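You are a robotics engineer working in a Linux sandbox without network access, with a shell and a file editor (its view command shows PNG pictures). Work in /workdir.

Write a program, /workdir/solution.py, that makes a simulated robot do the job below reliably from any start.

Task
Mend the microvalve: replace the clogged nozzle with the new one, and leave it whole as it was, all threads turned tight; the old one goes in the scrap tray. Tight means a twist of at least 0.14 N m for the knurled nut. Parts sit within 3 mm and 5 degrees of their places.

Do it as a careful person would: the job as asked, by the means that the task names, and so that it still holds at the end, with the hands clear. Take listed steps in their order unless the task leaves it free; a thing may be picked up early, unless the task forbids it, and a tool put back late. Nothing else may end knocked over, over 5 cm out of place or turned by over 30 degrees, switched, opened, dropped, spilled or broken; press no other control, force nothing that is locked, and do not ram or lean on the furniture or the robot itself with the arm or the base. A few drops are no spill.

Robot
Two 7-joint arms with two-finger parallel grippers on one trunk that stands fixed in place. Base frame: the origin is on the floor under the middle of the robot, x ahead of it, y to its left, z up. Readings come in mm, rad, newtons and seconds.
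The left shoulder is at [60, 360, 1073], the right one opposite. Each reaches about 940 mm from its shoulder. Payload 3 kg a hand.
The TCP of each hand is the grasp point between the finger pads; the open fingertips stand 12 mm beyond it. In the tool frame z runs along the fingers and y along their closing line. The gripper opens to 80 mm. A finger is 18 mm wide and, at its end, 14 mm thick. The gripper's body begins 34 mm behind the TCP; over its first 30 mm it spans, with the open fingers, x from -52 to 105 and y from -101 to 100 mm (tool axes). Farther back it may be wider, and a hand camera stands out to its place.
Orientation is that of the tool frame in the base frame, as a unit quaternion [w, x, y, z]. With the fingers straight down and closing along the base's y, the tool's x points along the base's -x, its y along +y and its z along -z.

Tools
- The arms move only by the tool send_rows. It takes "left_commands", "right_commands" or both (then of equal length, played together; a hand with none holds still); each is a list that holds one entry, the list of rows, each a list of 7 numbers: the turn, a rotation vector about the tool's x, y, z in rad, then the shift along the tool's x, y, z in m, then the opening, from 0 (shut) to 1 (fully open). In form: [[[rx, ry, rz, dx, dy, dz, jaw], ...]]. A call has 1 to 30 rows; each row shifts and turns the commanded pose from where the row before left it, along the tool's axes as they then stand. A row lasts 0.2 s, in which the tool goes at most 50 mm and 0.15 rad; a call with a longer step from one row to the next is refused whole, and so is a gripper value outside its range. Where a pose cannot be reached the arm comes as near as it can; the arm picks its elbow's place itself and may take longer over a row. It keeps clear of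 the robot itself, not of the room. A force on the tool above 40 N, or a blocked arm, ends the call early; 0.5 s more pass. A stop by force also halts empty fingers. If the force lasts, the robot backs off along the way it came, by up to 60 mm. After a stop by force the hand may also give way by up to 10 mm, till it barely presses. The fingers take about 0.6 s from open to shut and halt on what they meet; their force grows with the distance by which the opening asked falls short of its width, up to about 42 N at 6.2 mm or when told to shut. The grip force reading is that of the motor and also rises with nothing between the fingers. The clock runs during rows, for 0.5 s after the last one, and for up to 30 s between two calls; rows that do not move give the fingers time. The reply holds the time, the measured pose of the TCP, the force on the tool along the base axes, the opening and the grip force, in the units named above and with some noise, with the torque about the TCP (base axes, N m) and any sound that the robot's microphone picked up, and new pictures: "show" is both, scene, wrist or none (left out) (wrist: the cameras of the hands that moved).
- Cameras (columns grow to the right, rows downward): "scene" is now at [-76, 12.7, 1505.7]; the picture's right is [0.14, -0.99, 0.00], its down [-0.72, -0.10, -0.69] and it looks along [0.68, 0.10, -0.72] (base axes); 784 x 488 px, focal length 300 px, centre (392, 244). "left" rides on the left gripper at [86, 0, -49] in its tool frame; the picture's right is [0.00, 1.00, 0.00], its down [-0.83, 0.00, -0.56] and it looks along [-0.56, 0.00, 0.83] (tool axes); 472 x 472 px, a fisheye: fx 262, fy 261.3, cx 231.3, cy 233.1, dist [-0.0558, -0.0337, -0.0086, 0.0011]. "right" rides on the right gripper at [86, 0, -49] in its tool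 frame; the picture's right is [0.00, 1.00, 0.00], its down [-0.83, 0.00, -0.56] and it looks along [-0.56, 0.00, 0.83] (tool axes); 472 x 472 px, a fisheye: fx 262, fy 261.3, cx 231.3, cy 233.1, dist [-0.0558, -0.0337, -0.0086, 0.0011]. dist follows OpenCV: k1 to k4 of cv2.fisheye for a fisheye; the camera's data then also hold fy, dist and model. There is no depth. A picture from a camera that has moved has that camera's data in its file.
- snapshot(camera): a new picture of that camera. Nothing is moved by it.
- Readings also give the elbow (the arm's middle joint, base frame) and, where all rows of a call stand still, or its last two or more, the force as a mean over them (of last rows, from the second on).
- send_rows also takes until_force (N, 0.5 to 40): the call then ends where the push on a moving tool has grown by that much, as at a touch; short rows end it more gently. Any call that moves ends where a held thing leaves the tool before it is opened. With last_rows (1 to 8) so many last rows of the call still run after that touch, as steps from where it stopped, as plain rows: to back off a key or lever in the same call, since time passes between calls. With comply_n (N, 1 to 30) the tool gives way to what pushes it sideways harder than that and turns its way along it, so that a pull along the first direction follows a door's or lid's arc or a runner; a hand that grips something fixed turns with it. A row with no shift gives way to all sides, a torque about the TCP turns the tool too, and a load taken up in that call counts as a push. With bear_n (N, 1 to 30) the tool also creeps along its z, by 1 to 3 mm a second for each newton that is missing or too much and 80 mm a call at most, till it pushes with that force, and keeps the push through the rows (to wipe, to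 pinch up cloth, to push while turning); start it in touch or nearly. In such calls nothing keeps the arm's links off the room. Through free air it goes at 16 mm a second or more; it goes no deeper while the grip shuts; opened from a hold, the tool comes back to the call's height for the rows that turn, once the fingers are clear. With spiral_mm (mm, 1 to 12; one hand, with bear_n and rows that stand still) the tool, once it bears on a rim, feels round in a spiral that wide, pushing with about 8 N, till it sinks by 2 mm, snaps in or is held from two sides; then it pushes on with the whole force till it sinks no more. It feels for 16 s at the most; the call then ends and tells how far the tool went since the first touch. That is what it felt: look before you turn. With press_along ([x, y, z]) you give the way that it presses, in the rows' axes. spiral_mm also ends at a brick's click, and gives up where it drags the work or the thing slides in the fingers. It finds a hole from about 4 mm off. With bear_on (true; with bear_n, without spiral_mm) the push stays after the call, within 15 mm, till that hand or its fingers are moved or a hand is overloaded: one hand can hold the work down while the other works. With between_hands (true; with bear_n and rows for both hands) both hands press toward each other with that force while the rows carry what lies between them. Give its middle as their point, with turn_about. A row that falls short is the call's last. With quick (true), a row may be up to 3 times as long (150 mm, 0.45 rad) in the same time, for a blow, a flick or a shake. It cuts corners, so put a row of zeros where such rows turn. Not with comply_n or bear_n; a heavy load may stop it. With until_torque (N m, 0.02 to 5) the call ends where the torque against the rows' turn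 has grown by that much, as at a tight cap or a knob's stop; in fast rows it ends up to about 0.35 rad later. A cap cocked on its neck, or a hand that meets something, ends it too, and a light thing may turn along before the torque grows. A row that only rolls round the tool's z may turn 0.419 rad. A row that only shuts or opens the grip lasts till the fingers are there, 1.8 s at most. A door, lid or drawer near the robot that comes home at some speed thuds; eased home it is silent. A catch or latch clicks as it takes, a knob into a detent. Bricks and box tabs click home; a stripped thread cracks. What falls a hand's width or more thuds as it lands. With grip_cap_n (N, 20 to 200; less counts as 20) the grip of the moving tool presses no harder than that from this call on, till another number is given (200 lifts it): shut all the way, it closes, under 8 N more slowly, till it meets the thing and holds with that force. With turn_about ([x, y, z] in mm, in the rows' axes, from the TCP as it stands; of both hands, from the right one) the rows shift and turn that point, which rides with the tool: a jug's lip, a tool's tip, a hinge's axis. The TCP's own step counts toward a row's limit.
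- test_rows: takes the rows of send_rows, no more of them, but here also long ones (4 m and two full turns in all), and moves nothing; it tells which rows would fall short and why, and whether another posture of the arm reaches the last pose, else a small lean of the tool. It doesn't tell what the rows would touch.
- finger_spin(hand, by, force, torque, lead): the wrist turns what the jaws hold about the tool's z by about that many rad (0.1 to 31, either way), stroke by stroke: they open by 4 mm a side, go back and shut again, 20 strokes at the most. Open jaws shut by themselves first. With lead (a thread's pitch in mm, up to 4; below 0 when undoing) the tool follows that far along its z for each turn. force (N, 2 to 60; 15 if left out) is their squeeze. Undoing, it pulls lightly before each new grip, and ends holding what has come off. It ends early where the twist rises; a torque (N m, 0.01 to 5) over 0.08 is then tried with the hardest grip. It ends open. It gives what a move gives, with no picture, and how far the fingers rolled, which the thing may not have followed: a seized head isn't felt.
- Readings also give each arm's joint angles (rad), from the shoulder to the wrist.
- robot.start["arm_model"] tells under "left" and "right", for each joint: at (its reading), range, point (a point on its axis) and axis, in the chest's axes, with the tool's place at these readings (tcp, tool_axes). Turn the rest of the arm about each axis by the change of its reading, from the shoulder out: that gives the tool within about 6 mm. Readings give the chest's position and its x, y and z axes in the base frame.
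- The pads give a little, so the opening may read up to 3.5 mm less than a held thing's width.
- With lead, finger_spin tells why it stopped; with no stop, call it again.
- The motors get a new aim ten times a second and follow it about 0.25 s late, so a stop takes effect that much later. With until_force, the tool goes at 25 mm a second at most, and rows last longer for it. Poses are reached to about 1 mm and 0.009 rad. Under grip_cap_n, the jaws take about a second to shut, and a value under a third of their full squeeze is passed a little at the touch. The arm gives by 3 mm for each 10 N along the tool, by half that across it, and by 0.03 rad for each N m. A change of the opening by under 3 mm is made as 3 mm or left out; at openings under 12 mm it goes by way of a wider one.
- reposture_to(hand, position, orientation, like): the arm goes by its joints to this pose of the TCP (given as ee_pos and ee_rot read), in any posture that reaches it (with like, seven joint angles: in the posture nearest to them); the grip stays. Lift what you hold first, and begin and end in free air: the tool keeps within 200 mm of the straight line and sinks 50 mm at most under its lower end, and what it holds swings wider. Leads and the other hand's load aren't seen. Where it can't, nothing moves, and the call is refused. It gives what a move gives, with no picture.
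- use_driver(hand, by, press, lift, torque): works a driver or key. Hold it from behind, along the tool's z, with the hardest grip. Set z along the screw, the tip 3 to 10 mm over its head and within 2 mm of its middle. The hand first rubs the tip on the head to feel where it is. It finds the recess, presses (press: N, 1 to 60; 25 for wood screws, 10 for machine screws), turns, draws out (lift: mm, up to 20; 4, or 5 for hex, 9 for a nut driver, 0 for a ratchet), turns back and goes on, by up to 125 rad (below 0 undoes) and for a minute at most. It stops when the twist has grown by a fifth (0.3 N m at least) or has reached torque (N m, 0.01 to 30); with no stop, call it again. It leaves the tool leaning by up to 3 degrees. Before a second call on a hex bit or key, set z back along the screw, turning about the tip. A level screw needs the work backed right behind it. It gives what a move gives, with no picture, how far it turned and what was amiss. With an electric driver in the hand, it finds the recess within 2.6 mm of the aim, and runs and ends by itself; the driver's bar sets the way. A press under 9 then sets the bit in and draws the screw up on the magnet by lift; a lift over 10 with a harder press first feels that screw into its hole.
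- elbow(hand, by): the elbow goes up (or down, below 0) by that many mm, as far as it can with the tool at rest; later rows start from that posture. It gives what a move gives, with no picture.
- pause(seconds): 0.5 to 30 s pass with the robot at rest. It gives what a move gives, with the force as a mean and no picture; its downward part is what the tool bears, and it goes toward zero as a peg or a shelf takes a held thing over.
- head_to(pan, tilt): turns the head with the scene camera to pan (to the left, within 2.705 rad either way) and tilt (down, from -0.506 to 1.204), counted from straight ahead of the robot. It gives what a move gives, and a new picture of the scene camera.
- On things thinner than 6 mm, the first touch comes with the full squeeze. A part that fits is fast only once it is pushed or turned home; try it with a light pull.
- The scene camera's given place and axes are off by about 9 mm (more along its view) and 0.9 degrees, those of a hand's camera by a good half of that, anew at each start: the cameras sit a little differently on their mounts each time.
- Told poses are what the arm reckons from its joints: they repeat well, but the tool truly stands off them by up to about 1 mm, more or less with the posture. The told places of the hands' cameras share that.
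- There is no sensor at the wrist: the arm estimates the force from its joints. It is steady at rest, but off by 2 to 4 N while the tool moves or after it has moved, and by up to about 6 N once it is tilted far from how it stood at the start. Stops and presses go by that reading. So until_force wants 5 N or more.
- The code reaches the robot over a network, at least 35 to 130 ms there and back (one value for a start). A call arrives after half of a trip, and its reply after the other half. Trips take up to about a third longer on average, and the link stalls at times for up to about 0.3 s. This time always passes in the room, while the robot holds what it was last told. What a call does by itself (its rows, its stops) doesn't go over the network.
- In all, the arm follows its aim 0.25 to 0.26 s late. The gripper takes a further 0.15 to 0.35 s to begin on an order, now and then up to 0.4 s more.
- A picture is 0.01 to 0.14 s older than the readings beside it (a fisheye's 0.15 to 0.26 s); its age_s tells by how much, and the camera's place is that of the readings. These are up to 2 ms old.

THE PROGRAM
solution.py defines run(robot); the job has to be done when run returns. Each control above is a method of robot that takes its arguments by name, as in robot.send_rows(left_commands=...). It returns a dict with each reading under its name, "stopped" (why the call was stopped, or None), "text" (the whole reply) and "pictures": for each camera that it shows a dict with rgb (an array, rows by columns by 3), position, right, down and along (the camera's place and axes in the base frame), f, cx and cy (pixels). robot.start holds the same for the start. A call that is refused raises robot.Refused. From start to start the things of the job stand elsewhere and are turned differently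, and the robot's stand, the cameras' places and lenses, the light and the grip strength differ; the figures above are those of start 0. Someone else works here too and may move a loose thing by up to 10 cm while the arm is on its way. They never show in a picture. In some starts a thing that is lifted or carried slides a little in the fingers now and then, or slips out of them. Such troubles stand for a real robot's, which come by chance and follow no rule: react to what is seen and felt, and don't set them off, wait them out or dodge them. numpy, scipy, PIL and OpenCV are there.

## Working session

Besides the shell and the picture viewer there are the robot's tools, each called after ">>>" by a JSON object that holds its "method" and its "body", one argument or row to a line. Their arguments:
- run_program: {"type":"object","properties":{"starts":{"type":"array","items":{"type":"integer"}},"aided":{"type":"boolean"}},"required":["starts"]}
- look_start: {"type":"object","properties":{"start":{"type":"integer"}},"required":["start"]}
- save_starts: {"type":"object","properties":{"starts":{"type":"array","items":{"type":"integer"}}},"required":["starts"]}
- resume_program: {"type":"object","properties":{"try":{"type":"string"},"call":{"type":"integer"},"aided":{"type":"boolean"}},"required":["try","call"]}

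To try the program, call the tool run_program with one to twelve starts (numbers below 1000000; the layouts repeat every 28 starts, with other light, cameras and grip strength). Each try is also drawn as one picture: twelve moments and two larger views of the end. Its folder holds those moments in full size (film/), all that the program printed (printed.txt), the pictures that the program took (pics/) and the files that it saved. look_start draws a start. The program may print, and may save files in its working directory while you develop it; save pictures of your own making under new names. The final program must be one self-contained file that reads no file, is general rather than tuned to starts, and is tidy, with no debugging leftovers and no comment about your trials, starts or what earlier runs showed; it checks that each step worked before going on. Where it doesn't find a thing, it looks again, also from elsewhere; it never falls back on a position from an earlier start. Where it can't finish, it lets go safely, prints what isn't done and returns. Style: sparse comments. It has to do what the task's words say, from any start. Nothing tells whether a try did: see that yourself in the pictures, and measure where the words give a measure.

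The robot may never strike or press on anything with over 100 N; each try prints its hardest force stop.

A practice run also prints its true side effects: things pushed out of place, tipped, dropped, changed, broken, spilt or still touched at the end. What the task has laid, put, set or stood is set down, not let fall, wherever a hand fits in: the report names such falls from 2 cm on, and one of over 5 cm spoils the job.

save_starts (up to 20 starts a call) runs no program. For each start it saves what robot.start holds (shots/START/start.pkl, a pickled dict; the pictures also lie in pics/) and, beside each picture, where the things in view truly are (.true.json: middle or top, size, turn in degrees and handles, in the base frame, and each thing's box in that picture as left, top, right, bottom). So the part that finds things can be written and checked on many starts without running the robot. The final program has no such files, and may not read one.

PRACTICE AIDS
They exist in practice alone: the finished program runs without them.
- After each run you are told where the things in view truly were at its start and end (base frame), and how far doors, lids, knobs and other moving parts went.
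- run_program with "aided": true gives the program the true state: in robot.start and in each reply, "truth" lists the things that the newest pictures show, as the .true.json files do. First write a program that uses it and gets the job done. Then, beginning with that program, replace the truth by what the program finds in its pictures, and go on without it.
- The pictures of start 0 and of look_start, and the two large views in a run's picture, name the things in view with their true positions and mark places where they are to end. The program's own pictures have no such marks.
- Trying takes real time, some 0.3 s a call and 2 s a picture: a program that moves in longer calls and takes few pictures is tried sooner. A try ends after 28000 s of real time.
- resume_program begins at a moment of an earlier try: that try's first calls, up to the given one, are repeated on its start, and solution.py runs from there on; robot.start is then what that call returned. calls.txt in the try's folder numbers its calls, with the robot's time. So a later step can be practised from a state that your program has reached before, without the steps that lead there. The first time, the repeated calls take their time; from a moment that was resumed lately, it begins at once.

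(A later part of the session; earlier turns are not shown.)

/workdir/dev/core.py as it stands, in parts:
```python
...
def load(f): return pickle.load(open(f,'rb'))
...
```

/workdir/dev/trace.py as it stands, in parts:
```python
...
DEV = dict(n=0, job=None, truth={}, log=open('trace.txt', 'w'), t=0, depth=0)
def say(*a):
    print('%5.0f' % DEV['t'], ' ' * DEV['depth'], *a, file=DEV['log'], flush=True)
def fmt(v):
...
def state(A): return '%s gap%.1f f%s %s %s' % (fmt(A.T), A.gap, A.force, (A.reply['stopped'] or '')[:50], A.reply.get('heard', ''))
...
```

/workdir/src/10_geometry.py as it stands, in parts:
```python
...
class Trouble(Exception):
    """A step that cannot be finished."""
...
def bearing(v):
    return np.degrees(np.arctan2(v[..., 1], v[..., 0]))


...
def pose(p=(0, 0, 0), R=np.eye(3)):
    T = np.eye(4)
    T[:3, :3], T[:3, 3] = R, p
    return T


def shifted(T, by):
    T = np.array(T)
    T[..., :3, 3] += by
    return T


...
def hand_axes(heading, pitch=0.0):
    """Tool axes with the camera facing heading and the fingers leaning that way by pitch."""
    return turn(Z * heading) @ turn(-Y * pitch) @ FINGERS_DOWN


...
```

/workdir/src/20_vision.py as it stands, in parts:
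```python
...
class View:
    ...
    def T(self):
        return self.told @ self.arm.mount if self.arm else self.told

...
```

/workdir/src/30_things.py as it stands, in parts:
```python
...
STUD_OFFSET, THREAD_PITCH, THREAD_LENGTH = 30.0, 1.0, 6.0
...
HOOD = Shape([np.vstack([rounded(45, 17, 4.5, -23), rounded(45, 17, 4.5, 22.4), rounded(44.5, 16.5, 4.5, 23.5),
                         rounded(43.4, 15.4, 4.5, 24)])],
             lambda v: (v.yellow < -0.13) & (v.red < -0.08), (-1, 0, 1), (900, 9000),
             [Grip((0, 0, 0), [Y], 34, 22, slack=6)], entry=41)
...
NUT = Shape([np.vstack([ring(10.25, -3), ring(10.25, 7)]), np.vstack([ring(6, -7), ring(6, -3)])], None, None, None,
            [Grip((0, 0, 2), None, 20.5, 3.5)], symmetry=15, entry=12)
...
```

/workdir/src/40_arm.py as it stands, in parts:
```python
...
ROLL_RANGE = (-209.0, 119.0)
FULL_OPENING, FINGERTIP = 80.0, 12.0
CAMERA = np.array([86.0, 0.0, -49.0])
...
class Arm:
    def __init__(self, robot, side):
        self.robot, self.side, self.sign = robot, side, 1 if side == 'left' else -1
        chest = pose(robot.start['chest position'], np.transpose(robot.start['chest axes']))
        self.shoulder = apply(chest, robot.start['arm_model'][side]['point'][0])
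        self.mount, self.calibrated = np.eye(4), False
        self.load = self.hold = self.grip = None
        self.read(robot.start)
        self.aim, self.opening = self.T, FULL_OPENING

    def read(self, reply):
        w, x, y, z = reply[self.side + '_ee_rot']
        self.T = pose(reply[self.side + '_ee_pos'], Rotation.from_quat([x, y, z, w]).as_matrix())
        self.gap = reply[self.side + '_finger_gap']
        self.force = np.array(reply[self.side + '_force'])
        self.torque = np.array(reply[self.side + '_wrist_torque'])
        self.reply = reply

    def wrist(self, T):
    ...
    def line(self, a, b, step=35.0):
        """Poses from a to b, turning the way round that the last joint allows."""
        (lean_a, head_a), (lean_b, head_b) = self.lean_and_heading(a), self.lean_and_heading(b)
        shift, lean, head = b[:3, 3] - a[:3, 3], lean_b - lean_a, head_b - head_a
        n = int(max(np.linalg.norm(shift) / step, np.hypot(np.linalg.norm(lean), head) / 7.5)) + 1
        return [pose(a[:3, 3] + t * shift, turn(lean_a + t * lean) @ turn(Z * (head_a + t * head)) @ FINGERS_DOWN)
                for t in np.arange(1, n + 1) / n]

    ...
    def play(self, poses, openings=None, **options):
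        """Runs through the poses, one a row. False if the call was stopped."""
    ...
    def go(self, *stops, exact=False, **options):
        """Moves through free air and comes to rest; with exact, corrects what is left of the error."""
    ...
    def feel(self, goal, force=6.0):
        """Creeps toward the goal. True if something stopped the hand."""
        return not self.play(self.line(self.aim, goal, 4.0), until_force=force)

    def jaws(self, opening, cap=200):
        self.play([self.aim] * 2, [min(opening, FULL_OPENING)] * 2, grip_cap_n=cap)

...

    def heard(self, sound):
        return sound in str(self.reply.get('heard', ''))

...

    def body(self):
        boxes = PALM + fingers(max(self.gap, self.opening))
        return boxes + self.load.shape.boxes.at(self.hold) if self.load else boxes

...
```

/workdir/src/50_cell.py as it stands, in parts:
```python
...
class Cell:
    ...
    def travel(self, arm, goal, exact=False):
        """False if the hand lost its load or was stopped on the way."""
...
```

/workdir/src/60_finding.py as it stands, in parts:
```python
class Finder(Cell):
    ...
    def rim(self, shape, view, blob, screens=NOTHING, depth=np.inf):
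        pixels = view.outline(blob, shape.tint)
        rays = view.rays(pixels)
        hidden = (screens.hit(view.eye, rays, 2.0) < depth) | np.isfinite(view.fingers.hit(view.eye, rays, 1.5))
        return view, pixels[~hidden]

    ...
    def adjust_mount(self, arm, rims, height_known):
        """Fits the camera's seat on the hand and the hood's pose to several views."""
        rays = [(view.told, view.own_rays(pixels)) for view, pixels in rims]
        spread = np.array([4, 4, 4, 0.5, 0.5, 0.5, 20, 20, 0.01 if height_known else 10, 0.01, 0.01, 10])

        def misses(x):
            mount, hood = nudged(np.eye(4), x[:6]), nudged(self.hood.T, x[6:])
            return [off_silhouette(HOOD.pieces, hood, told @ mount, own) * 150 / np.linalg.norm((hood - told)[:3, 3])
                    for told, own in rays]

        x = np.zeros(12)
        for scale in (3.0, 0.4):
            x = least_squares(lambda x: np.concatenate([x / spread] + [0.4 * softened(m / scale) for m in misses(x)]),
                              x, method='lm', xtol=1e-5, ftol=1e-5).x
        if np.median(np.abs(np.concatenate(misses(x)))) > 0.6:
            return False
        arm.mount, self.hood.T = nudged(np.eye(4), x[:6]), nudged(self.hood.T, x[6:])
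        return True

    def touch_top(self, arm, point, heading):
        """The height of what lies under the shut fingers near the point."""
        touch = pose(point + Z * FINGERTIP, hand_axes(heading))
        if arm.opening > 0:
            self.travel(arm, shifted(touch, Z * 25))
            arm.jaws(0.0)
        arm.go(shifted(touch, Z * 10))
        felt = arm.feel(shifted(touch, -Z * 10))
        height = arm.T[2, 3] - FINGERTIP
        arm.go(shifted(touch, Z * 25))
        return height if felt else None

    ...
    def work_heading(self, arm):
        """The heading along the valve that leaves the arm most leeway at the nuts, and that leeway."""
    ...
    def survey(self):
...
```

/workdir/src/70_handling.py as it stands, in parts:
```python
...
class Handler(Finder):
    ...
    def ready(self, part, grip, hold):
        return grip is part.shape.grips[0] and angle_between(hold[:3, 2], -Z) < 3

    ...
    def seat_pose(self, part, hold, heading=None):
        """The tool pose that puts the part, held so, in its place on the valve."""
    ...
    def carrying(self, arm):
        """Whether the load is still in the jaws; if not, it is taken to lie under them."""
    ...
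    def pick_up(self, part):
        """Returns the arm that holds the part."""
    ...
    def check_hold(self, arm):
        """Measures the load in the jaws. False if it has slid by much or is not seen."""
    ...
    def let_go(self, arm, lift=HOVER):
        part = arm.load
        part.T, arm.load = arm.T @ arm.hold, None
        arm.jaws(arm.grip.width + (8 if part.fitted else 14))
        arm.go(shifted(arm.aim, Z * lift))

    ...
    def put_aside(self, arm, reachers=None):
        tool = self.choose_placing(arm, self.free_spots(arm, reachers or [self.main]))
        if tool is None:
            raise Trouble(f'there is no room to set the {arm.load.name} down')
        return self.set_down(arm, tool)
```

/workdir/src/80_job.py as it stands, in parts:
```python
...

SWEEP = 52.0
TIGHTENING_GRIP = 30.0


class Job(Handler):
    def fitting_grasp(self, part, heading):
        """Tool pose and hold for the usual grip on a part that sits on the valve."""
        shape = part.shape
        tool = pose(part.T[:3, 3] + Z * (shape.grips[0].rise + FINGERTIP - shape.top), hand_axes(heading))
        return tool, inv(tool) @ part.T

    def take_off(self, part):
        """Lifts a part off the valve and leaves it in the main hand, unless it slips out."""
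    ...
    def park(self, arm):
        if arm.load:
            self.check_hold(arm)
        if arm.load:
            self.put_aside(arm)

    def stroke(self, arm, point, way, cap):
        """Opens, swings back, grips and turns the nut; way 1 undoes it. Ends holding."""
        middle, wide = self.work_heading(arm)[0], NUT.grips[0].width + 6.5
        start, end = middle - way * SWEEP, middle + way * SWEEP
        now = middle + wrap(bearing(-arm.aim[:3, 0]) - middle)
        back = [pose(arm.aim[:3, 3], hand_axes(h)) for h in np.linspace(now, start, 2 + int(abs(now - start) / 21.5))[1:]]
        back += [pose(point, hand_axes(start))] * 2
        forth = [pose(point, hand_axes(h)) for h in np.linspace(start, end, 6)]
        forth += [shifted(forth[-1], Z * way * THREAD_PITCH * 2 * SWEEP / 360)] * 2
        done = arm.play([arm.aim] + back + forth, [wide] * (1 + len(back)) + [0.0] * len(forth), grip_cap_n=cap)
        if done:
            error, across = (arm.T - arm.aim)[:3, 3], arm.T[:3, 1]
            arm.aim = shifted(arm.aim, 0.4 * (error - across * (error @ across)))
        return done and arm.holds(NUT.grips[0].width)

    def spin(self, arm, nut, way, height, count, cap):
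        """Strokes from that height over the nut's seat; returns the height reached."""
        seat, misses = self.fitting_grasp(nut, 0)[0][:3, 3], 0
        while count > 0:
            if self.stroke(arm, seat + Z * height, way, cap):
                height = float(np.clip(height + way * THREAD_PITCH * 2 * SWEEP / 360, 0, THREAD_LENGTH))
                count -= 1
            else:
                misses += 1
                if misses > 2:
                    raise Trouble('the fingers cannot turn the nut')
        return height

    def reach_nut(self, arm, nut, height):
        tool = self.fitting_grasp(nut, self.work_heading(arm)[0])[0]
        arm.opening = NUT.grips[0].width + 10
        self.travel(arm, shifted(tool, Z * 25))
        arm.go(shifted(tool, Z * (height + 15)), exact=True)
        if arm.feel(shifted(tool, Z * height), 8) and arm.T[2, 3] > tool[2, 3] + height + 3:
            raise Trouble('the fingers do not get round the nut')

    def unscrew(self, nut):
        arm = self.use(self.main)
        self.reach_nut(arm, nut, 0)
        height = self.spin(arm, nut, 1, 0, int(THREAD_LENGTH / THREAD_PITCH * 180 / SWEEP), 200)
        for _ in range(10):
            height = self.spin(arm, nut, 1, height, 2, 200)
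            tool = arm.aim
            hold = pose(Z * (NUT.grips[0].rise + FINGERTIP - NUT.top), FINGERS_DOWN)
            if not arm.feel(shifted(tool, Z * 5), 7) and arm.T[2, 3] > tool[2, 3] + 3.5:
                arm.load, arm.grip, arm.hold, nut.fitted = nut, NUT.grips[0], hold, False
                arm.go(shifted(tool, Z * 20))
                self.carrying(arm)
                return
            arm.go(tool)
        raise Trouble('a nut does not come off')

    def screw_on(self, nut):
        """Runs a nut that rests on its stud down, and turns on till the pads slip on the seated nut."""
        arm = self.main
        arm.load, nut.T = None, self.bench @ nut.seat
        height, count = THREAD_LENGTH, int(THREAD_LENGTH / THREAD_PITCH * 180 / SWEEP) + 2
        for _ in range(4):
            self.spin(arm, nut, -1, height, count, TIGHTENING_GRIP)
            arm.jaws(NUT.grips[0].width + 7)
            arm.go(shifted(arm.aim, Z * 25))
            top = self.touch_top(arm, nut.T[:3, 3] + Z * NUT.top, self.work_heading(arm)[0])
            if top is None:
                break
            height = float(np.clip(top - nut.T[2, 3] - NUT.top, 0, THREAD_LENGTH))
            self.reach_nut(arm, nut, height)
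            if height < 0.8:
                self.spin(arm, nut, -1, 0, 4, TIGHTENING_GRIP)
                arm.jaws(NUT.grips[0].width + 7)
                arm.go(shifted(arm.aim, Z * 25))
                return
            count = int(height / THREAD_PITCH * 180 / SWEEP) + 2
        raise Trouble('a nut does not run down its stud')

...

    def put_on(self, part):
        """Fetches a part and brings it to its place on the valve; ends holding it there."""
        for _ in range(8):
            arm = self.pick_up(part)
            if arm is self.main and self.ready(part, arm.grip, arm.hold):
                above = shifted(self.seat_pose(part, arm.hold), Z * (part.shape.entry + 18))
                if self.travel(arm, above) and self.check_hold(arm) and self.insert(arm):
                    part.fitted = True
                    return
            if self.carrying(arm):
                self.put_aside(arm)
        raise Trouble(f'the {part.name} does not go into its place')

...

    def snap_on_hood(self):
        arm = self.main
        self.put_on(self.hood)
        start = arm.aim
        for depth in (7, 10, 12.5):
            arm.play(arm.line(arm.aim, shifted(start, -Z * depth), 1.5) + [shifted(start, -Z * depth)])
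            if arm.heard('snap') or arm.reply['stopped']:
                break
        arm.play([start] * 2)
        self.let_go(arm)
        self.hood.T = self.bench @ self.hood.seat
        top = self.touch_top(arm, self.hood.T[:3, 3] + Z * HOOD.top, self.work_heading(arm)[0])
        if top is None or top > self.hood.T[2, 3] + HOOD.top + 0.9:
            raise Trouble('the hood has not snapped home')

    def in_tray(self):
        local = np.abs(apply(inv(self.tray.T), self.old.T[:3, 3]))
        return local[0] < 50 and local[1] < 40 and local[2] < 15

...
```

```bash
cd /workdir && grep stroke runs/018_start13/trace.txt | cut -c1-120 | sed -n '1,40p;70,105p'; cat dev/core.py dev/build.sh
```

```text
   78   stroke -> True <[-29.7   0.9 100.8] h-128 p-0> gap20.5 f[3.4 0.4 0.7] tz-0.05
   82   stroke -> True <[-29.6   1.1 100.6] h-128 p-0> gap20.3 f[2.5 1.5 1.4] tz-0.13
   87   stroke -> True <[-29.1   1.6 101.6] h-128 p-0> gap19.9 f[4.9 0.2 0.3] tz-0.01
   92   stroke -> True <[-29.4   1.2 102.1] h-128 p-0> gap19.9 f[ 7.5  2.6 -0.9] tz-0.05
   97   stroke -> True <[-29.4   1.3 102. ] h-128 p-0> gap19.9 f[6.1 1.  1.3] tz0.06
  102   stroke -> True <[-29.1   1.5 102.8] h-128 p-0> gap19.9 f[9.1 2.  1. ] tz-0.07
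  107   stroke -> True <[-30.1   0.5 103. ] h-128 p-0> gap20.0 f[12.1  4.1  1.6] tz-0.01
  112   stroke -> True <[-29.    1.9 103.3] h-128 p-0> gap19.9 f[15.5  6.3  0.6] tz0.00
  117   stroke -> True <[-29.    1.9 103.4] h-129 p-1> gap19.9 f[17.8  7.4  1.4] tz-0.16
  122   stroke -> True <[-28.8   2.1 103.8] h-129 p-1> gap19.9 f[21.3  5.7  0.7] tz0.02
  127   stroke -> True <[-29.2   1.3 104.1] h-129 p-1> gap19.9 f[20.8  8.1  0.6] tz-0.15
  132   stroke -> True <[-29.6   0.9 104.4] h-129 p-1> gap19.9 f[21.7  6.8  1.3] tz-0.12
  138   stroke -> True <[-29.6   0.8 104.7] h-129 p-1> gap19.9 f[22.6  8.5  0.7] tz-0.02
  142   stroke -> True <[-29.9   0.5 105.2] h-129 p-1> gap19.9 f[22.2  6.5  0.4] tz0.01
  147   stroke -> True <[-29.9   0.3 105.3] h-129 p-1> gap19.9 f[21.9  7.9 -0.1] tz0.01
  152   stroke -> True <[-29.6   0.5 105.2] h-129 p-1> gap19.9 f[22.6  8.2  0.8] tz-0.05
  158   stroke -> True <[-29.9   0.3 105.8] h-129 p-1> gap19.9 f[21.8  7.6  0.4] tz-0.03
  163   stroke -> True <[-30.3   0.1 105.8] h-129 p-1> gap19.9 f[23.5  8.2  0.5] tz-0.08
  169   stroke -> True <[-30.6  -0.3 105.8] h-129 p-1> gap19.9 f[21.7  8.4 -0.3] tz-0.13
  174   stroke -> True <[-30.1   0.3 106.6] h-129 p-1> gap19.9 f[22.9  7.4  1.5] tz-0.07
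  179   stroke -> True <[-30.2   0.3 106.9] h-129 p-1> gap19.9 f[22.8  7.4  0.4] tz-0.01
  184   stroke -> True <[-30.1   0.5 106.8] h-129 p-1> gap19.9 f[21.5  8.   1.2] tz-0.10
  191   stroke -> True <[-29.4   1.2 105.9] h-129 p-0> gap19.9 f[20.1  7.6  1.2] tz-0.06
  196   stroke -> True <[-29.9   0.4 106.7] h-128 p-0> gap19.9 f[22.1  6.4  0.1] tz-0.13
  204   stroke -> True <[-29.7   1.  106.7] h-128 p-0> gap19.9 f[2.7 0.3 0. ] tz-0.06
  209   stroke -> True <[-29.6   1.1 107. ] h-128 p-0> gap19.9 f[ 1.5 -0.3  0.5] tz0.02
  216   stroke -> True <[-28.5   2.1 107.1] h-128 p-0> gap19.9 f[11.6  5.9  0.5] tz-0.07
  221   stroke -> True <[-28.7   1.9 107.1] h-128 p-0> gap19.9 f[13.3  5.7  1.2] tz-0.02
  229   stroke -> True <[-29.    1.6 107.4] h-128 p-0> gap19.9 f[9.5 5.4 1.5] tz-0.14
  234   stroke -> True <[-28.7   2.  107.7] h-128 p-0> gap19.9 f[9.4 3.2 1.9] tz-0.07
  242   stroke -> True <[-29.4   1.  108.1] h-128 p-0> gap19.9 f[8.1 1.7 1.5] tz-0.03
  247   stroke -> True <[-29.3   0.9 107.3] h-128 p-0> gap19.9 f[8.  2.  1.3] tz0.08
  255   stroke -> True <[-30.1   0.1 106.5] h-128 p0> gap19.9 f[8.  2.  0.5] tz-0.15
  260   stroke -> True <[-32.   -2.1 106.4] h-128 p0> gap20.2 f[1.7 1.  4.2] tz-0.11
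  268   stroke -> True <[-29.4   0.5 107.2] h-128 p-0> gap19.9 f[-1.1 -1.4  0.8] tz-0.10
  272   stroke -> True <[-29.4   0.7 106.7] h-128 p-0> gap19.9 f[ 0.4 -0.8  0.5] tz0.08
  293   stroke -> True <[ 30.9   1.7 101.1] h-128 p-0> gap20.5 f[5.2 3.5 0.9] tz-0.02
  298   stroke -> True <[ 30.9   1.7 101.4] h-128 p-0> gap20.3 f[9.4 5.2 1.1] tz-0.06
  304   stroke -> True <[ 31.6   2.4 102.1] h-128 p-0> gap19.9 f[13.   5.6  0.7] tz-0.08
  309   stroke -> True <[ 31.4   2.2 101.9] h-128 p-0> gap19.9 f[17.3  5.9  1. ] tz-0.08
  478   stroke -> True <[ 30.7   1.2 108.1] h-128 p-0> gap19.9 f[8.6 4.6 0.8] tz-0.02
  648   stroke -> True <[ 29.2   2.  106.6] h128 p0> gap20.0 f[5.7 5.9 1.5] tz-0.02
  654   stroke -> True <[ 28.9   2.1 105.9] h129 p0> gap20.0 f[6.5 8.6 1.2] tz-0.05
  659   stroke -> True <[ 29.1   1.8 106. ] h129 p0> gap20.0 f[ 7.8  8.3 -0.3] tz-0.02
  665   stroke -> True <[ 29.8   1.  105.5] h128 p0> gap20.0 f[4.9 7.5 1.4] tz0.03
  670   stroke -> True <[ 30.5   0.3 105. ] h129 p1> gap20.0 f[4.1 9.2 0.7] tz0.09
  675   stroke -> True <[ 28.8   2.6 105.1] h129 p1> gap20.0 f[ 9.3 14.8  1.2] tz0.03
  680   stroke -> True <[ 29.2   1.9 104.6] h129 p0> gap20.0 f[10.2 14.7  0.6] tz0.04
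  686   stroke -> True <[ 29.5   1.2 104.7] h129 p1> gap20.0 f[ 9.8 15.   0.3] tz0.00
  691   stroke -> True <[ 29.6   1.  104.8] h129 p1> gap20.0 f[11.4 15.3  0.1] tz0.02
  696   stroke -> True <[ 29.8   1.4 103.7] h129 p1> gap20.0 f[10.4 17.   0.3] tz0.07
  702   stroke -> True <[ 30.1   0.9 103.6] h129 p1> gap20.2 f[11.  15.2  0.5] tz0.10
  707   stroke -> True <[ 30.7   0.2 103.6] h129 p1> gap20.0 f[10.3 15.8  0.7] tz-0.06
  713   stroke -> True <[ 30.3   0.5 103.3] h129 p1> gap20.0 f[10.4 17.2 -1.1] tz0.04
  718   stroke -> True <[ 30.4   0.2 102.6] h129 p1> gap20.0 f[10.4 15.5 -0.2] tz-0.03
  723   stroke -> True <[ 30.1   0.5 102.4] h129 p1> gap20.0 f[11.9 16.3  0.4] tz0.06
  729   stroke -> True <[ 30.3   0.4 102.2] h129 p0> gap20.0 f[10.1 14.5 -0.8] tz0.10
  734   stroke -> True <[ 30.4   0.5 101.5] h129 p1> gap20.0 f[10.5 15.4 -0.6] tz-0.03
  740   stroke -> True <[ 30.5   0.4 101. ] h129 p0> gap20.2 f[11.2 15.3 -0.4] tz0.03
  745   stroke -> True <[ 30.5   0.4 100.7] h129 p1> gap20.2 f[10.2 14.7 -0.3] tz-0.03
  751   stroke -> True <[ 30.7   0.2 100.6] h129 p1> gap20.2 f[11.1 16.   0.3] tz0.00
  756   stroke -> True <[ 30.3   0.4 100.2] h129 p0> gap20.2 f[11.7 16.1  0.7] tz0.02
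  762   stroke -> True <[ 30.5   0.3 100.6] h129 p1> gap20.2 f[ 9.5 15.3  0.7] tz-0.03
  786   stroke -> True <[ 29.9   1.2 103.2] h128 p0> gap20.0 f[4.1 2.6 0.5] tz0.08
  791   stroke -> True <[ 29.8   1.3 102.7] h128 p0> gap20.0 f[4.6 4.4 0.7] tz0.04
  796   stroke -> True <[ 29.9   1.2 103.1] h128 p0> gap20.0 f[ 3.4  4.4 -0.2] tz0.07
  801   stroke -> True <[ 29.8   1.2 102.3] h128 p1> gap20.0 f[ 5.6  4.7 -0.1] tz-0.06
  806   stroke -> True <[ 29.8   1.2 102.2] h128 p1> gap20.0 f[5.3 5.1 0.7] tz-0.03
  811   stroke -> True <[ 29.8   1.4 101.9] h128 p0> gap20.0 f[6.3 7.4 1. ] tz-0.15
  817   stroke -> True <[ 29.2   2.  102.2] h128 p0> gap20.7 f[ 7.7 10.1  0.7] tz0.06
  822   stroke -> True <[ 29.1   2.1 101.8] h129 p1> gap20.7 f[ 8.7 11.4  0.4] tz-0.04
  828   stroke -> True <[ 29.5   1.4 101.5] h129 p0> gap20.0 f[ 8.5 10.9 -0.2] tz-0.07
  833   stroke -> True <[ 28.8   2.2 101. ] h128 p1> gap20.0 f[ 9.  15.8  0.7] tz0.11
  838   stroke -> True <[ 29.8   1.3 100.8] h128 p1> gap20.0 f[11.5 15.5  0.7] tz0.03
  843   stroke -> True <[ 29.4   1.6 101.1] h129 p1> gap20.0 f[10.  15.9  0.8] tz0.14
  864   stroke -> True <[ 29.7   1.1 100.4] h128 p0> gap20.0 f[3.9 3.6 0.2] tz0.04
import glob,pickle,sys
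import numpy as np
from PIL import Image
np.set_printoptions(precision=2, suppress=True, linewidth=170)
for _f in sorted(glob.glob('/workdir/src/[1-9]*.py')): exec(compile(open(_f).read(),_f,'exec'))
def load(f): return pickle.load(open(f,'rb'))
class FakeArm:
    def __init__(s): s.mount=np.eye(4)
def draw_boxes(im,view,B,sc,col=(0,255,0),off=(0,0)):
    for T,h in zip(B.T,B.half):
        C=np.array(list(itertools.product([-1,1],repeat=3)))
        for i in range(8):
            for j in range(i):
                if abs(C[i]-C[j]).sum()==2:
                    P=apply(T,np.linspace(C[i]*h,C[j]*h,12)); px=(view.project(P)-off+.5)*sc-.5
                    cv2.polylines(im,[(px*16).astype(np.int32)],False,col,1,cv2.LINE_AA,4)
def big(view,sc,crop=None,g=.7):
    a=view.lens['rgb']
    if crop: a=a[crop[1]:crop[3],crop[0]:crop[2]]
    return cv2.resize((255*(a/255.)**g).astype(np.uint8),None,fx=sc,fy=sc,interpolation=cv2.INTER_CUBIC)
def dots(im,px,sc,col=(255,0,255),off=(0,0)):
    for p in (np.asarray(px)-off+.5)*sc-.5: cv2.circle(im,tuple((p*16).astype(int).tolist()),16,col,-1,cv2.LINE_AA,4)
def save(ims,cols,name='/workdir/a.png',flip=True):
    H=max(i.shape[0] for i in ims);W=max(i.shape[1] for i in ims)
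    ims=[np.pad(i[::-1,::-1] if flip else i,((0,H-i.shape[0]),(0,W-i.shape[1]),(0,0))) for i in ims]
    while len(ims)%cols: ims.append(np.zeros_like(ims[0]))
    Image.fromarray(np.vstack([np.hstack(ims[i:i+cols]) for i in range(0,len(ims),cols)])).save(name)
#!/bin/bash
# build.sh [extra files]: concatenates src into solution.py
cd /workdir; cat src/[1-9]*.py "$@" > solution.py; python3 -m py_compile solution.py && wc -l solution.py
```

```bash
cd /workdir && grep -v stroke runs/018_start13/trace.txt | cut -c1-260 | sed -n '141,160p'; grep -l finger_spin runs/*/solution.py; for d in runs/0*; do if grep -q finger_spin $d/calls.txt; then echo == $d; grep finger_spin $d/calls.txt | cut -c1-200 | head -8; grep -i -E "spin|rolled|twist" $d/printed.txt | cut -c1-260 | head -8; fi; done
```

```text
 1121     grasp 34 -> True <[ 254.3 -139.4   33.9] h150 p-0> gap33.8 f[ 0.  -1.3 -0.1]  
 1126    check_hold R -> True v33 hold [ 1.5 -0.  10.6] tilt -1.5 err[ 0.5  0.1 -0.4] dyaw0 truetilt0
 1126    > insert R
 1130     feel <[-1.5 -0.1 89.6] h180 p1> -> True <[ -0.8  -0.1 117.4] h180 p1> gap33.8 f[-1.  -0.5  0. ] stopped in row 7 (right hand): the force on the to 
 1149     BEAR <[-1.2  0.8 92.5] h177 p0> gap34.2 f[-9.7 -7.3 13.6]   ["right joints allow a turn about the tool's z of: [4.189, -2.443]", 'the right tool went since the first touch: [0.2, 0.2, -0.3]']
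 1150     HEARD snap
 1150     feel <[-1.2  0.8 89.6] h180 p1> -> True <[-1.1  0.8 91.4] h177 p1> gap34.2 f[-2.3 -2.4  1. ] stopped in row 1 (right hand): the force on the to snap
 1164   feel <[  0.   0. 108.] h180 p-0> -> True <[ -0.6  -0.1 118. ] h180 p-0> gap0.0 f[ 0.5 -2.   0.8] stopped in row 5 (right hand): the force on the to 
 1166   touch_top R [  0.   0. 106.] 135.0 -> 826.5 
 1166  > clear_hands
runs/006_start24/solution.py
runs/008_start24/solution.py
runs/009_start24/solution.py
runs/010_start24/solution.py
runs/011_start24/solution.py
runs/012_start24/solution.py
runs/013_start24/solution.py
runs/014_start24/solution.py
runs/015_start24/solution.py
runs/016_start24/solution.py
== runs/006_start24
25 100.8 s finger_spin
27 127.1 s finger_spin
29 160.9 s finger_spin
31 194.8 s finger_spin
33 228.7 s finger_spin
35 262.3 s finger_spin
37 280.3 s finger_spin
39 297.0 s finger_spin
spin {'by': -6.28, 'force': 40, 'lead': -1.0} [522.4  10.3 826.5] yaw 86.67539697747789 gap 79.9 0.0 [-0.2  1.4  1.7] [-0.33 -0.03  0.06] T 100.8
   TEXT ['fingers rolled: -6.283', 'strokes: 5'] {'stopped': None, 'fingers rolled': -6.283, 'strokes': 5}
spin {'by': -6.28, 'force': 40, 'lead': -1.0} [522.6  10.5 828.2] yaw -93.32402792620849 gap 31.7 0.1 [-0.8 -1.1 -0.5] [ 0.02 -0.07  0.38] T 127.1
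   TEXT ['fingers rolled: -6.283', 'strokes: 3'] {'stopped': None, 'fingers rolled': -6.283, 'strokes': 3}
spin {'by': -6.28, 'force': 40, 'lead': -1.0} [522.1  10.3 829.4] yaw -93.07903455705899 gap 31.7 0.1 [-0.6  0.4 -0.3] [-0.2  -0.02  0.23] T 160.9
   TEXT ['fingers rolled: -6.283', 'strokes: 3'] {'stopped': None, 'fingers rolled': -6.283, 'strokes': 3}
spin {'by': -6.28, 'force': 40, 'lead': -1.0} [522.2  10.1 829.8] yaw -92.91684114618334 gap 31.7 0.0 [-0.4  0.3 -0.7] [-0.24 -0.04  0.15] T 194.8
   TEXT ['fingers rolled: -6.283', 'strokes: 3'] {'stopped': None, 'fingers rolled': -6.283, 'strokes': 3}grep: runs/002_start1/calls.txt: No such file or directory
```

```bash
cd /workdir && grep BEAR runs/018_start13/trace.txt | cut -c100-330; for d in runs/00[89]* runs/01[0-6]*; do echo == $d; grep -i -E "spin|rolled|twist|torque" $d/printed.txt | cut -c1-240 | tail -6; done
```

```text
out the tool's z of: [3.665, -2.793]", 'the right tool went since the first touch: [0.2, -0.1, -0.2]']
d): it sank and bears a  ["right joints allow a turn about the tool's z of: [4.189, -2.269]", 'the right tool went since the first touch: [0.0, 0.0, -0.2]', 'stopped in row 3 (right hand): it sank and bears again, or is held from t
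bout the tool's z of: [4.189, -2.443]", 'the right tool went since the first touch: [0.2, 0.2, -0.3]']
== runs/008_start24
air thr0.05 [522.9   9.6 849.5] yaw 46.7 tilt [-0.35  0.22] gap 28.1 0.1 f [ 1.6 -0.4 -1.1] t [-0.32  0.14  0.05] q [ 0.46  0.47  0.22  2.06 -0.15  0.63 -0.04] stopped in row 3 (right hand): the torque grew by the amount asked; the commande
air thr0.15 [522.7  10.1 849.7] yaw 49.8 tilt [-0.1   0.21] gap 28.1 0.0 f [-1.2 -0.7  0. ] t [0.05 0.   0.08] q [ 0.44  0.47  0.23  2.06 -0.17  0.63 -0.08] stopped in row 3 (right hand): the torque grew by the amount asked; the commanded p
== runs/009_start24
== runs/010_start24
== runs/011_start24
== runs/012_start24
== runs/013_start24
== runs/014_start24
== runs/015_start24
== runs/016_start24
```

```bash
cd /workdir && cut -c1-330 runs/006_start24/printed.txt | grep -A1 '^spin' | tail -9; cut -c1-250 runs/009_start24/printed.txt | tail -22; cut -c1-250 runs/010_start24/printed.txt | tail -14
```

```text
--
spin {'by': -6.28, 'force': 40, 'lead': -1.0} [522.4  10.4 832.7] yaw -93.07874861180638 gap 31.7 0.0 [-0.6  0.4  0.1] [-0.05 -0.1   0.15] T 262.3
   TEXT ['fingers rolled: -6.283', 'strokes: 3'] {'stopped': None, 'fingers rolled': -6.283, 'strokes': 3}
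--
spin {'by': -6.28, 'force': 40, 'lead': -1.0} [521.9   8.8 838.3] yaw -93.07829109908286 gap 19.4 37.0 [-0.1  0.4 -1.4] [-0.17  0.01  0.36] T 280.3
   TEXT ['fingers rolled: -3.142', 'strokes: 2', 'stopped: it has come off its thread and is still held'] {'stopped': 'it has come off its thread and is still held', 'fingers rolled': -3.142, 'strokes': 2}
--
spin {'by': -6.28, 'force': 40, 'lead': -1.0} [521.5   8.6 836.5] yaw 87.08407991183633 gap 0.0 30.1 [-0.5  0.3  0.2] [-0.21  0.03  0.14] T 297.0
   TEXT ['fingers rolled: 0.0', 'strokes: 0', 'stopped: the grip shut on nothing'] {'stopped': 'the grip shut on nothing', 'fingers rolled': 0.0, 'strokes': 0}
cap30 mean 0.284 [0.23 0.46 0.29 0.24 0.3  0.04 0.39 0.39 0.17 0.22 0.16 0.52] gap 20.2 25.9
    knurled nut [523.0, 70.0, 812.0] -94.0 0 [805.0, 819.0] {}
    knurled nut [523.0, 10.0, 812.0] -90.0 0 [805.0, 819.0] {}
grip 0.35 28.1 0.1 [523.4  69.5 821.5] [0.  0.3 0.2] None
    knurled nut [523.0, 70.0, 812.0] -94.0 0 [805.0, 819.0] {}
    knurled nut [523.0, 10.0, 812.0] -90.0 0 [805.0, 819.0] {}
go  right [523.  70. 821.] -> [522.6  69.7 821.4] err [-0.4 -0.3  0.4] rot [ 0.19  0.17 -0.48] f [-0.5 -0.9  0. ] t [0.01 0.18 0.32] gap 28.1 0.0 stop None T 90.4
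grip 0 20.5 46.6 [522.8  69.5 821.3] [1.6 0.  0.5] None
cap200 mean 0.345 [0.18 0.39 0.63 0.56 0.34 0.19 0.11 0.16 0.67 0.39 0.28 0.24] gap 20.2 47.2
    knurled nut [523.0, 70.0, 812.0] -108.0 0 [805.0, 819.0] {}
    knurled nut [523.0, 10.0, 812.0] -90.0 0 [805.0, 819.0] {}
grip 0.35 28.1 0.1 [522.1  69.8 821. ] [ 0.8  0.5 -0.1] None
    knurled nut [523.0, 70.0, 812.0] -108.0 0 [805.0, 819.0] {}
    knurled nut [523.0, 10.0, 812.0] -90.0 0 [805.0, 819.0] {}
go  right [523.  70. 821.] -> [524.1  70.2 821.7] err [1.1 0.2 0.7] rot [-0.06  0.15 -0.23] f [-0.9 -0.3  0.2] t [-0.21 -0.02  0.32] gap 28.1 0.1 stop None T 111.3
grip 0 20.2 46.9 [523.2  68.9 821. ] [-3.2 -3.  -0.5] None
cap200 mean 0.353 [0.51 0.27 0.05 0.46 0.67 0.4  0.28 0.1  0.6  0.51 0.15 0.23] gap 20.2 47.4
    knurled nut [523.0, 70.0, 812.0] -110.0 0 [805.0, 819.0] {}
    knurled nut [523.0, 10.0, 812.0] -90.0 0 [805.0, 819.0] {}
grip 0.35 28.4 0.1 [524.1  70.2 821.8] [ 0.   0.2 -0.1] None
    knurled nut [523.0, 70.0, 812.0] -110.0 0 [805.0, 819.0] {}
    knurled nut [523.0, 10.0, 812.0] -90.0 0 [805.0, 819.0] {}
go  right [530.  40. 832.] -> [529.6  39.5 832. ] err [-0.4 -0.5  0. ] rot [-0.25 -0.17 -0.04] f [-1.1 -1.6  0. ] t [0.09 0.08 0.13] gap 79.6 0.1 stop None T 307.2
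    nozzle [645.0, 29.0, 734.0] -106.0 0 [720.0, 749.0] {}
    heater plate [497.0, 220.0, 738.0] -90.0 0 [734.0, 743.0] {}
    nozzle hood [561.0, 220.0, 750.0] -90.0 0 [726.0, 774.0] {}
    knurled nut [470.0, 261.0, 733.0] 143.0 0 [726.0, 740.0] {}
    knurled nut [471.0, 180.0, 733.0] 141.0 0 [726.0, 740.0] {}
    clogged nozzle [523.0, 40.0, 800.0] -90.0 0 [786.0, 815.0] {}
go  right [523.  40. 850.] -> [523.   40.4 850.6] err [0.  0.4 0.6] rot [ 0.06 -0.22 -0.13] f [ 0.1 -0.6 -1.7] t [-0.2   0.1   0.21] gap 28.1 0.1 stop None T 309.1
go  right [523.  40. 800.] -> [523.3  40.2 807.1] err [0.3 0.2 7.1] rot [-0.72  0.04 -0.14] f [-5.8 -7.2 17. ] t [0.38 0.2  0.5 ] gap 27.7 0.0 stop None T 312.0
grip 0 10.8 46.7 [526.   42.4 814.7] [ 0.3  1.3 13.7] stopped in row 1 (right hand): the force on the tool passed its limit at 40 N (the readings are from after the stop); the commanded pose is now the measured one
    clogged nozzle [525.0, 41.0, 807.0] -136.0 1 [793.0, 822.0] {}
go  right [523.  40. 815.] -> [523.9  40.3 808.3] err [ 0.9  0.3 -6.7] rot [-0.16 -0.28  0.  ] f [ 7.7  5.7 -0.4] t [-0.09  0.08  0.2 ] gap 10.8 46.7 stop None T 314.7
   TEXT ["right joints allow a turn about the tool's z of: [2.443, -4.538]", 'stops so far: 1, the hardest at 40 N'] {'stopped': None, "right joints allow a turn about the tool's z of": [2.443, -4.538], 'stops so far': '1, the hardest at 40 N'}
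    clogged nozzle [523.0, 39.0, 801.0] -136.0 2 [786.0, 816.0] {}
```

```bash
cd /workdir && python3 - <<'E'
import re
def sub(f,a,b):
    s=open(f).read(); assert s.count(a)==1,(f,a,s.count(a)); open(f,'w').write(s.replace(a,b))
sub('src/80_job.py','''    def stroke(self, arm, point, way, cap):
        """Opens, swings back, grips and turns the nut; way 1 undoes it. Ends holding."""
        middle, wide = self.work_heading(arm)[0], NUT.grips[0].width + 6.5
''','''    def stroke(self, arm, point, way, cap):
        """Opens, swings back, grips and turns the nut; way 1 undoes it. Ends holding."""
        middle, wide = self.work_heading(arm)[0], NUT.grips[0].width + 7
''')
sub('src/80_job.py','''        if done:
            error, across = (arm.T - arm.aim)[:3, 3], arm.T[:3, 1]
            arm.aim = shifted(arm.aim, 0.4 * (error - across * (error @ across)))
        return''','''        return''')
sub('src/80_job.py','''        seat, misses = self.fitting_grasp(nut, 0)[0][:3, 3], 0
        while count > 0:
            if self.stroke(arm, seat + Z * height, way, cap):
''','''        misses = 0
        while count > 0:
            if self.stroke(arm, self.fitting_grasp(nut, 0)[0][:3, 3] + Z * height, way, cap):
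                nut.T = shifted(nut.T, 0.5 * (arm.T - arm.aim)[:3, 3] * [1, 1, 0])
''')
sub('src/60_finding.py','spread = np.array([4, 4, 4, 0.5','spread = np.array([4, 4, 8, 0.5')
sub('src/60_finding.py','height = arm.T[2, 3] - FINGERTIP\n','height = arm.T[2, 3] - FINGERTIP - TOUCH_GAP\n')
sub('src/40_arm.py','FULL_OPENING, FINGERTIP = 80.0, 12.0','FULL_OPENING, FINGERTIP, TOUCH_GAP = 80.0, 12.0, 0.5')
E
cat > dev/x2.py <<'E'

def run(robot):
    J = Job(robot); J.survey(); J.take_off(J.hood); J.park(J.main)
    A = J.main; nut = J.nuts[0]
    def yaw(tag):
        r = robot.snapshot(camera=A.side)
        t = min([t for t in r['truth'] if t['name'] == 'knurled nut'], key=lambda t: np.linalg.norm(nut.T[:3, 3] - t['centre']))
        print(tag, t['centre'], t['yaw'], state(A), 'nutT', fmt(nut.T))
    def fs(by, **k):
        mid = J.work_heading(A)[0]
        A.jaws(28)
        p = J.fitting_grasp(nut, 0)[0][:3, 3]
        A.go(pose(p, hand_axes(mid + 52)))
        t0 = DEV['t']
        r = robot.finger_spin(hand=A.side, by=by, **k); A.read(r); A.aim = A.T; A.opening = A.gap
        print('SPIN %.1f s' % (DEV['t'] - t0), [l for l in r['text'].split('\n') if not l.startswith(('left_', 'right_', 'chest', 'head', 'time', 'right joints', 'left joints'))])
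        yaw('  after')
    J.reach_nut(A, nut, 0); yaw('start')
    h = 0
    for i in range(6):
        h = J.spin(A, nut, 1, h, 1, 200); yaw('undo')
    for i in range(4):
        h = J.spin(A, nut, -1, h, 1, 30); yaw('do up')
    for i in range(4): fs(1.8, torque=0.22, lead=1, force=25)
    h = J.spin(A, nut, -1, 0, 1, 30); yaw('cap30')
    h = J.spin(A, nut, -1, 0, 1, 200); yaw('cap200')
    A.jaws(30)
E
dev/build.sh dev/trace.py dev/x2.py
```

```text
1543 solution.py
```

>>> {"method": "run_program", "body": {
  "starts": [13],
  "aided": true
}}

```text
start 13: the program ran to its end; ended at 192 s after 78 calls; force stops 0; side effects: none; picture: runs/019_start13/film.png
truly, at the start (base frame, mm): nozzle middle [731.0, -88.0, 734.0], turned 126.0 degrees; nozzle hood middle [660.0, 9.0, 802.0], turned -45.0 degrees; scrap top [609.0, -156.0, 724.0], turned -30.0 degrees; scrap tray middle [609.0, -156.0, 731.0], turned -30.0 degrees; leaflet middle [796.0, 195.0, 853.0], turned -45.0 degrees
truly, at the end (base frame, mm): nozzle middle [731.0, -88.0, 734.0], turned 126.0 degrees; heater plate middle [660.0, 9.0, 800.0], turned -45.0 degrees; nozzle hood middle [742.0, -271.0, 744.0], turned -75.0 degrees; knurled nut middle [639.0, 30.0, 812.0], turned -61.0 degrees; knurled nut middle [681.0, -12.0, 812.0], turned -45.0 degrees; clogged nozzle middle [660.0, 9.0, 800.0], turned -45.0 degrees; scrap top [609.0, -156.0, 724.0], turned -30.0 degrees; scrap tray middle [609.0, -156.0, 731.0], turned -30.0 degrees; leaflet middle [796.0, 195.0, 853.0], turned -45.0 degrees
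truly, parts that move: door lever turns from 0 (shut) to 40 (open) degrees: -0 at the start, -0 to -0 on the way, -0 at the end
0.4  0.6  1.1]   nutT <[-30.  -0.  92.] y0 t0@0>
undo [639.0, 30.0, 812.0] 59.0 <[-30.    1.1 101. ] h-128 p-0> gap20.5 f[2.8 3.8 1.5]   nutT <[-30.    0.5  92. ] y0 t0@0>
undo [639.0, 30.0, 812.0] 163.0 <[-29.3   1.5 101.8] h-128 p0> gap20.4 f[ 4.3  2.9 -0.7]   nutT <[-29.6   1.   92. ] y0 t0@0>
undo [639.0, 30.0, 813.0] -94.0 <[-29.8   1.1 101.4] h-128 p0> gap20.2 f[0.5 1.6 3. ]   nutT <[-29.7   1.1  92. ] y0 t0@0>
undo [639.0, 30.0, 813.0] 9.0 <[-29.9   1.  101.9] h-128 p0> gap19.9 f[-2.3 -0.4  2.9]   nutT <[-29.8   1.   92. ] y0 t0@0>
undo [639.0, 30.0, 813.0] 113.0 <[-30.1   1.  102.1] h-128 p-0> gap19.9 f[-1.4 -0.7  0.9]   nutT <[-30.   1.  92.] y0 t0@0>
undo [639.0, 30.0, 813.0] -142.0 <[-30.3   0.6 103.2] h-128 p0> gap20.0 f[-3.7  0.2  1.6]   nutT <[-30.1   0.8  92. ] y0 t0@0>
do up [639.0, 30.0, 813.0] 117.0 <[-30.2   1.  102.9] h128 p0> gap20.0 f[-1.5 -3.3  0.5]   nutT <[-30.2   0.9  92. ] y0 t0@0>
do up [639.0, 30.0, 813.0] 12.0 <[-29.8   0.4 101.5] h127 p0> gap20.0 f[-3.  -4.7  1.2]   nutT <[-30.    0.7  92. ] y0 t0@0>
do up [639.0, 30.0, 813.0] -93.0 <[-29.9   0.5 101.5] h128 p0> gap20.2 f[ 0.  -1.5  1.7]   nutT <[-29.9   0.6  92. ] y0 t0@0>
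do up [639.0, 30.0, 812.0] 162.0 <[-30.1   0.7 101.4] h128 p0> gap20.3 f[ 0.5 -0.6 -0.3]   nutT <[-30.    0.6  92. ] y0 t0@0>
SPIN 7.5 s ['fingers rolled: 1.798', 'strokes: 2']
  after [639.0, 30.0, 812.0] 59.0 <[-29.7   0.9 100.7] h129 p0> gap32.8 f[-0.3 -0.7  1.4]   nutT <[-30.    0.6  92. ] y0 t0@0>
SPIN 7.8 s ['fingers rolled: 1.798', 'strokes: 2']
  after [639.0, 30.0, 812.0] -41.0 <[-30.    0.6 100.4] h129 p-0> gap32.8 f[-0.1 -0.3  0.5]   nutT <[-30.    0.6  92. ] y0 t0@0>
SPIN 12.9 s ['fingers rolled: 0.209', 'strokes: 2', 'stopped: the twist at the wrist rose to the torque asked for']
  after [639.0, 30.0, 812.0] -48.0 <[-29.9   0.9 101.4] h-147 p-0> gap33.1 f[-0.5 -0.2  1.5] the twist at the wrist rose to the torque asked fo  nutT <[-30.    0.6  92. ] y0 t0@0>
SPIN 13.9 s ['fingers rolled: 0.314', 'strokes: 2', 'stopped: the twist at the wrist rose to the torque asked for']
  after [639.0, 30.0, 812.0] -49.0 <[-30.7   0.8 100.4] h-149 p0> gap33.1 f[0.4 0.  0.4] the twist at the wrist rose to the torque asked fo  nutT <[-30.    0.6  92. ] y0 t0@0>
cap30 [639.0, 30.0, 812.0] -54.0 <[-29.9   0.6 100.6] h128 p-0> gap20.2 f[-0.4 -1.7  1.4]   nutT <[-30.    0.6  92. ] y0 t0@0>
cap200 [639.0, 30.0, 812.0] -61.0 <[-29.9   0.4 100.4] h128 p-0> gap19.9 f[-0.7  1.1  1.2]   nutT <[-29.9   0.5  92. ] y0 t0@0>
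```

```bash
cd /workdir && cat > dev/sub.py <<'E'
def sub(f,a,b):
    f='/workdir/src/'+f if '/' not in f else f
    s=open(f).read(); assert s.count(a)==1,(f,a,s.count(a)); open(f,'w').write(s.replace(a,b))
def between(f,a,b,new):
    f='/workdir/src/'+f if '/' not in f else f
    s=open(f).read(); assert s.count(a)==1,(f,a,s.count(a)); i=s.index(a); j=s.index(b,i+1) if b else len(s); open(f,'w').write(s[:i]+new+s[j:])
E
python3 - <<'E'
exec(open('/workdir/dev/sub.py').read())
between('80_job.py','    def screw_on(','    def put_on(','''    def tighten(self, arm, nut):
        """Turns the nut on till the wrist feels the twist."""
        start = pose(self.fitting_grasp(nut, 0)[0][:3, 3], hand_axes(self.work_heading(arm)[0] + SWEEP - 5))
        for _ in range(3):
            arm.jaws(NUT.grips[0].width + 7)
            arm.go(start)
            if arm.twist(2 * SWEEP - 15, TIGHT, THREAD_PITCH):
                return True
        return False

    def screw_on(self, nut):
        """Runs down a nut that rests on its stud, and checks its twist and its height."""
        arm, height = self.main, THREAD_LENGTH
        arm.load, nut.T = None, self.bench @ nut.seat
        for _ in range(3):
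            self.spin(arm, nut, -1, height, int(height / STROKE_LEAD) + 2, RUNNING_GRIP)
            tight = self.tighten(arm, nut)
            arm.go(shifted(arm.aim, Z * 22))
            top = self.touch_top(arm, nut.T[:3, 3] + Z * NUT.top, self.work_heading(arm)[0])
            if top is None:
                break
            height = float(np.clip(top - nut.T[2, 3] - NUT.top, 0, THREAD_LENGTH))
            if tight and height < 1.2:
                return
            self.reach_nut(arm, nut, height)
        raise Trouble('a nut does not run down its stud')

    def insert(self, arm):
        """Lowers the load into its place, feeling round for it if it lands on the rim."""
        shape = arm.load.shape
        tool = self.seat_pose(arm.load, arm.hold, bearing(-arm.aim[:3, 0]))
        if tool is None:
            return False
        home = {NUT: THREAD_LENGTH + 2.5, HOOD: 4.0}.get(shape, 2.5)
        arm.go(shifted(tool, Z * (shape.entry + 4)), exact=True)
        for force, search in ((6, False), (9, False), (6, True), (9, False), (6, True)):
            if search:
                arm.play([arm.aim] * 3, bear_n=8, spiral_mm=4)
            arm.feel(pose([*arm.aim[:2, 3], tool[2, 3] - 3], tool[:3, :3]), force)
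            if not self.carrying(arm):
                return False
            if arm.T[2, 3] < tool[2, 3] + home:
                return True
        arm.go(shifted(arm.aim, Z * (shape.entry + 10)))
        return False

''')
sub('80_job.py','''SWEEP = 52.0
TIGHTENING_GRIP = 30.0
''','''SWEEP = 52.0
STROKE_LEAD = THREAD_PITCH * 2 * SWEEP / 360
RUNNING_GRIP, TIGHT = 30.0, 0.24  # N, N m
''')
s=open('/workdir/src/80_job.py').read()
s=s.replace('Z * way * THREAD_PITCH * 2 * SWEEP / 360','Z * way * STROKE_LEAD').replace('way * THREAD_PITCH * 2 * SWEEP / 360','way * STROKE_LEAD').replace('int(THREAD_LENGTH / THREAD_PITCH * 180 / SWEEP)','int(THREAD_LENGTH / STROKE_LEAD)')
open('/workdir/src/80_job.py','w').write(s)
between('40_arm.py','    def heard(','    def body(','''    def twist(self, angle, torque, pitch):
        """Turns what is between the jaws clockwise and lets go. True if the torque was reached."""
        self.read(self.robot.finger_spin(hand=self.side, by=float(np.radians(angle)), force=25, torque=torque, lead=pitch))
        self.aim, self.opening = self.T, self.gap
        return 'rose to the torque' in (self.reply['stopped'] or '')

''')
sub('40_arm.py',"        self.reply = reply\n","        self.reply, self.sounds = reply, self.sounds + str(reply.get('heard') or '')\n")
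sub('40_arm.py',"        self.load = self.hold = self.grip = None\n","        self.load = self.hold = self.grip = None\n        self.sounds = ''\n")
between('80_job.py','    def snap_on_hood(','    def in_tray(','''    def press(self, arm):
        """Pushes down from a touch, harder step by step, till something snaps."""
        start = arm.aim
        for depth in (7, 9.5, 12):
            if 'snap' in arm.sounds or not arm.play(arm.line(arm.aim, shifted(start, -Z * depth), 1.5)):
                break
        arm.play([start] * 2)

    def snap_on_hood(self):
        arm, hood = self.main, self.hood
        arm.sounds = ''
        self.put_on(hood)
        self.press(arm)
        self.let_go(arm)
        hood.T = self.bench @ hood.seat
        middle = hood.T[:3, 3] + Z * HOOD.top
        for _ in range(3):
            top = self.touch_top(arm, middle, self.work_heading(arm)[0])
            if top is None or top > middle[2] + 4:
                break
            if top < middle[2] + (1.2 if 'snap' in arm.sounds else 0.6):
                return
            arm.sounds = ''
            arm.feel(shifted(arm.aim, -Z * 30))
            self.press(arm)
        raise Trouble('the hood has not snapped home')

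''')
E
grep -n "THREAD_PITCH" src/*.py
cat > dev/x3.py <<'E'

def run(robot):
    t = time.time()
    try:
        J = Job(robot); J.survey()
        for k in range(5):
            A = J.pick_up(J.new)
            if A is J.main and J.ready(J.new, A.grip, A.hold):
                above = shifted(J.seat_pose(J.new, A.hold), Z * 60)
                if J.travel(A, above) and J.check_hold(A):
                    print('READY after', k + 1, 'picks, main', J.main.side, 'leeway %.0f' % J.work_heading(J.main)[1]); break
            if J.carrying(A): J.put_aside(A)
        else: print('NOT READY')
    except Exception:
        say(traceback.format_exc()); print(traceback.format_exc()[-300:])
    print('real %.0f s, %d pictures' % (time.time() - t, DEV['n']))
E
dev/build.sh dev/trace.py dev/x3.py
```

```text
src/30_things.py:17:STUD_OFFSET, THREAD_PITCH, THREAD_LENGTH = 30.0, 1.0, 6.0
src/80_job.py:6:STROKE_LEAD = THREAD_PITCH * 2 * SWEEP / 360
src/80_job.py:101:            if arm.twist(2 * SWEEP - 15, TIGHT, THREAD_PITCH):
1550 solution.py
```

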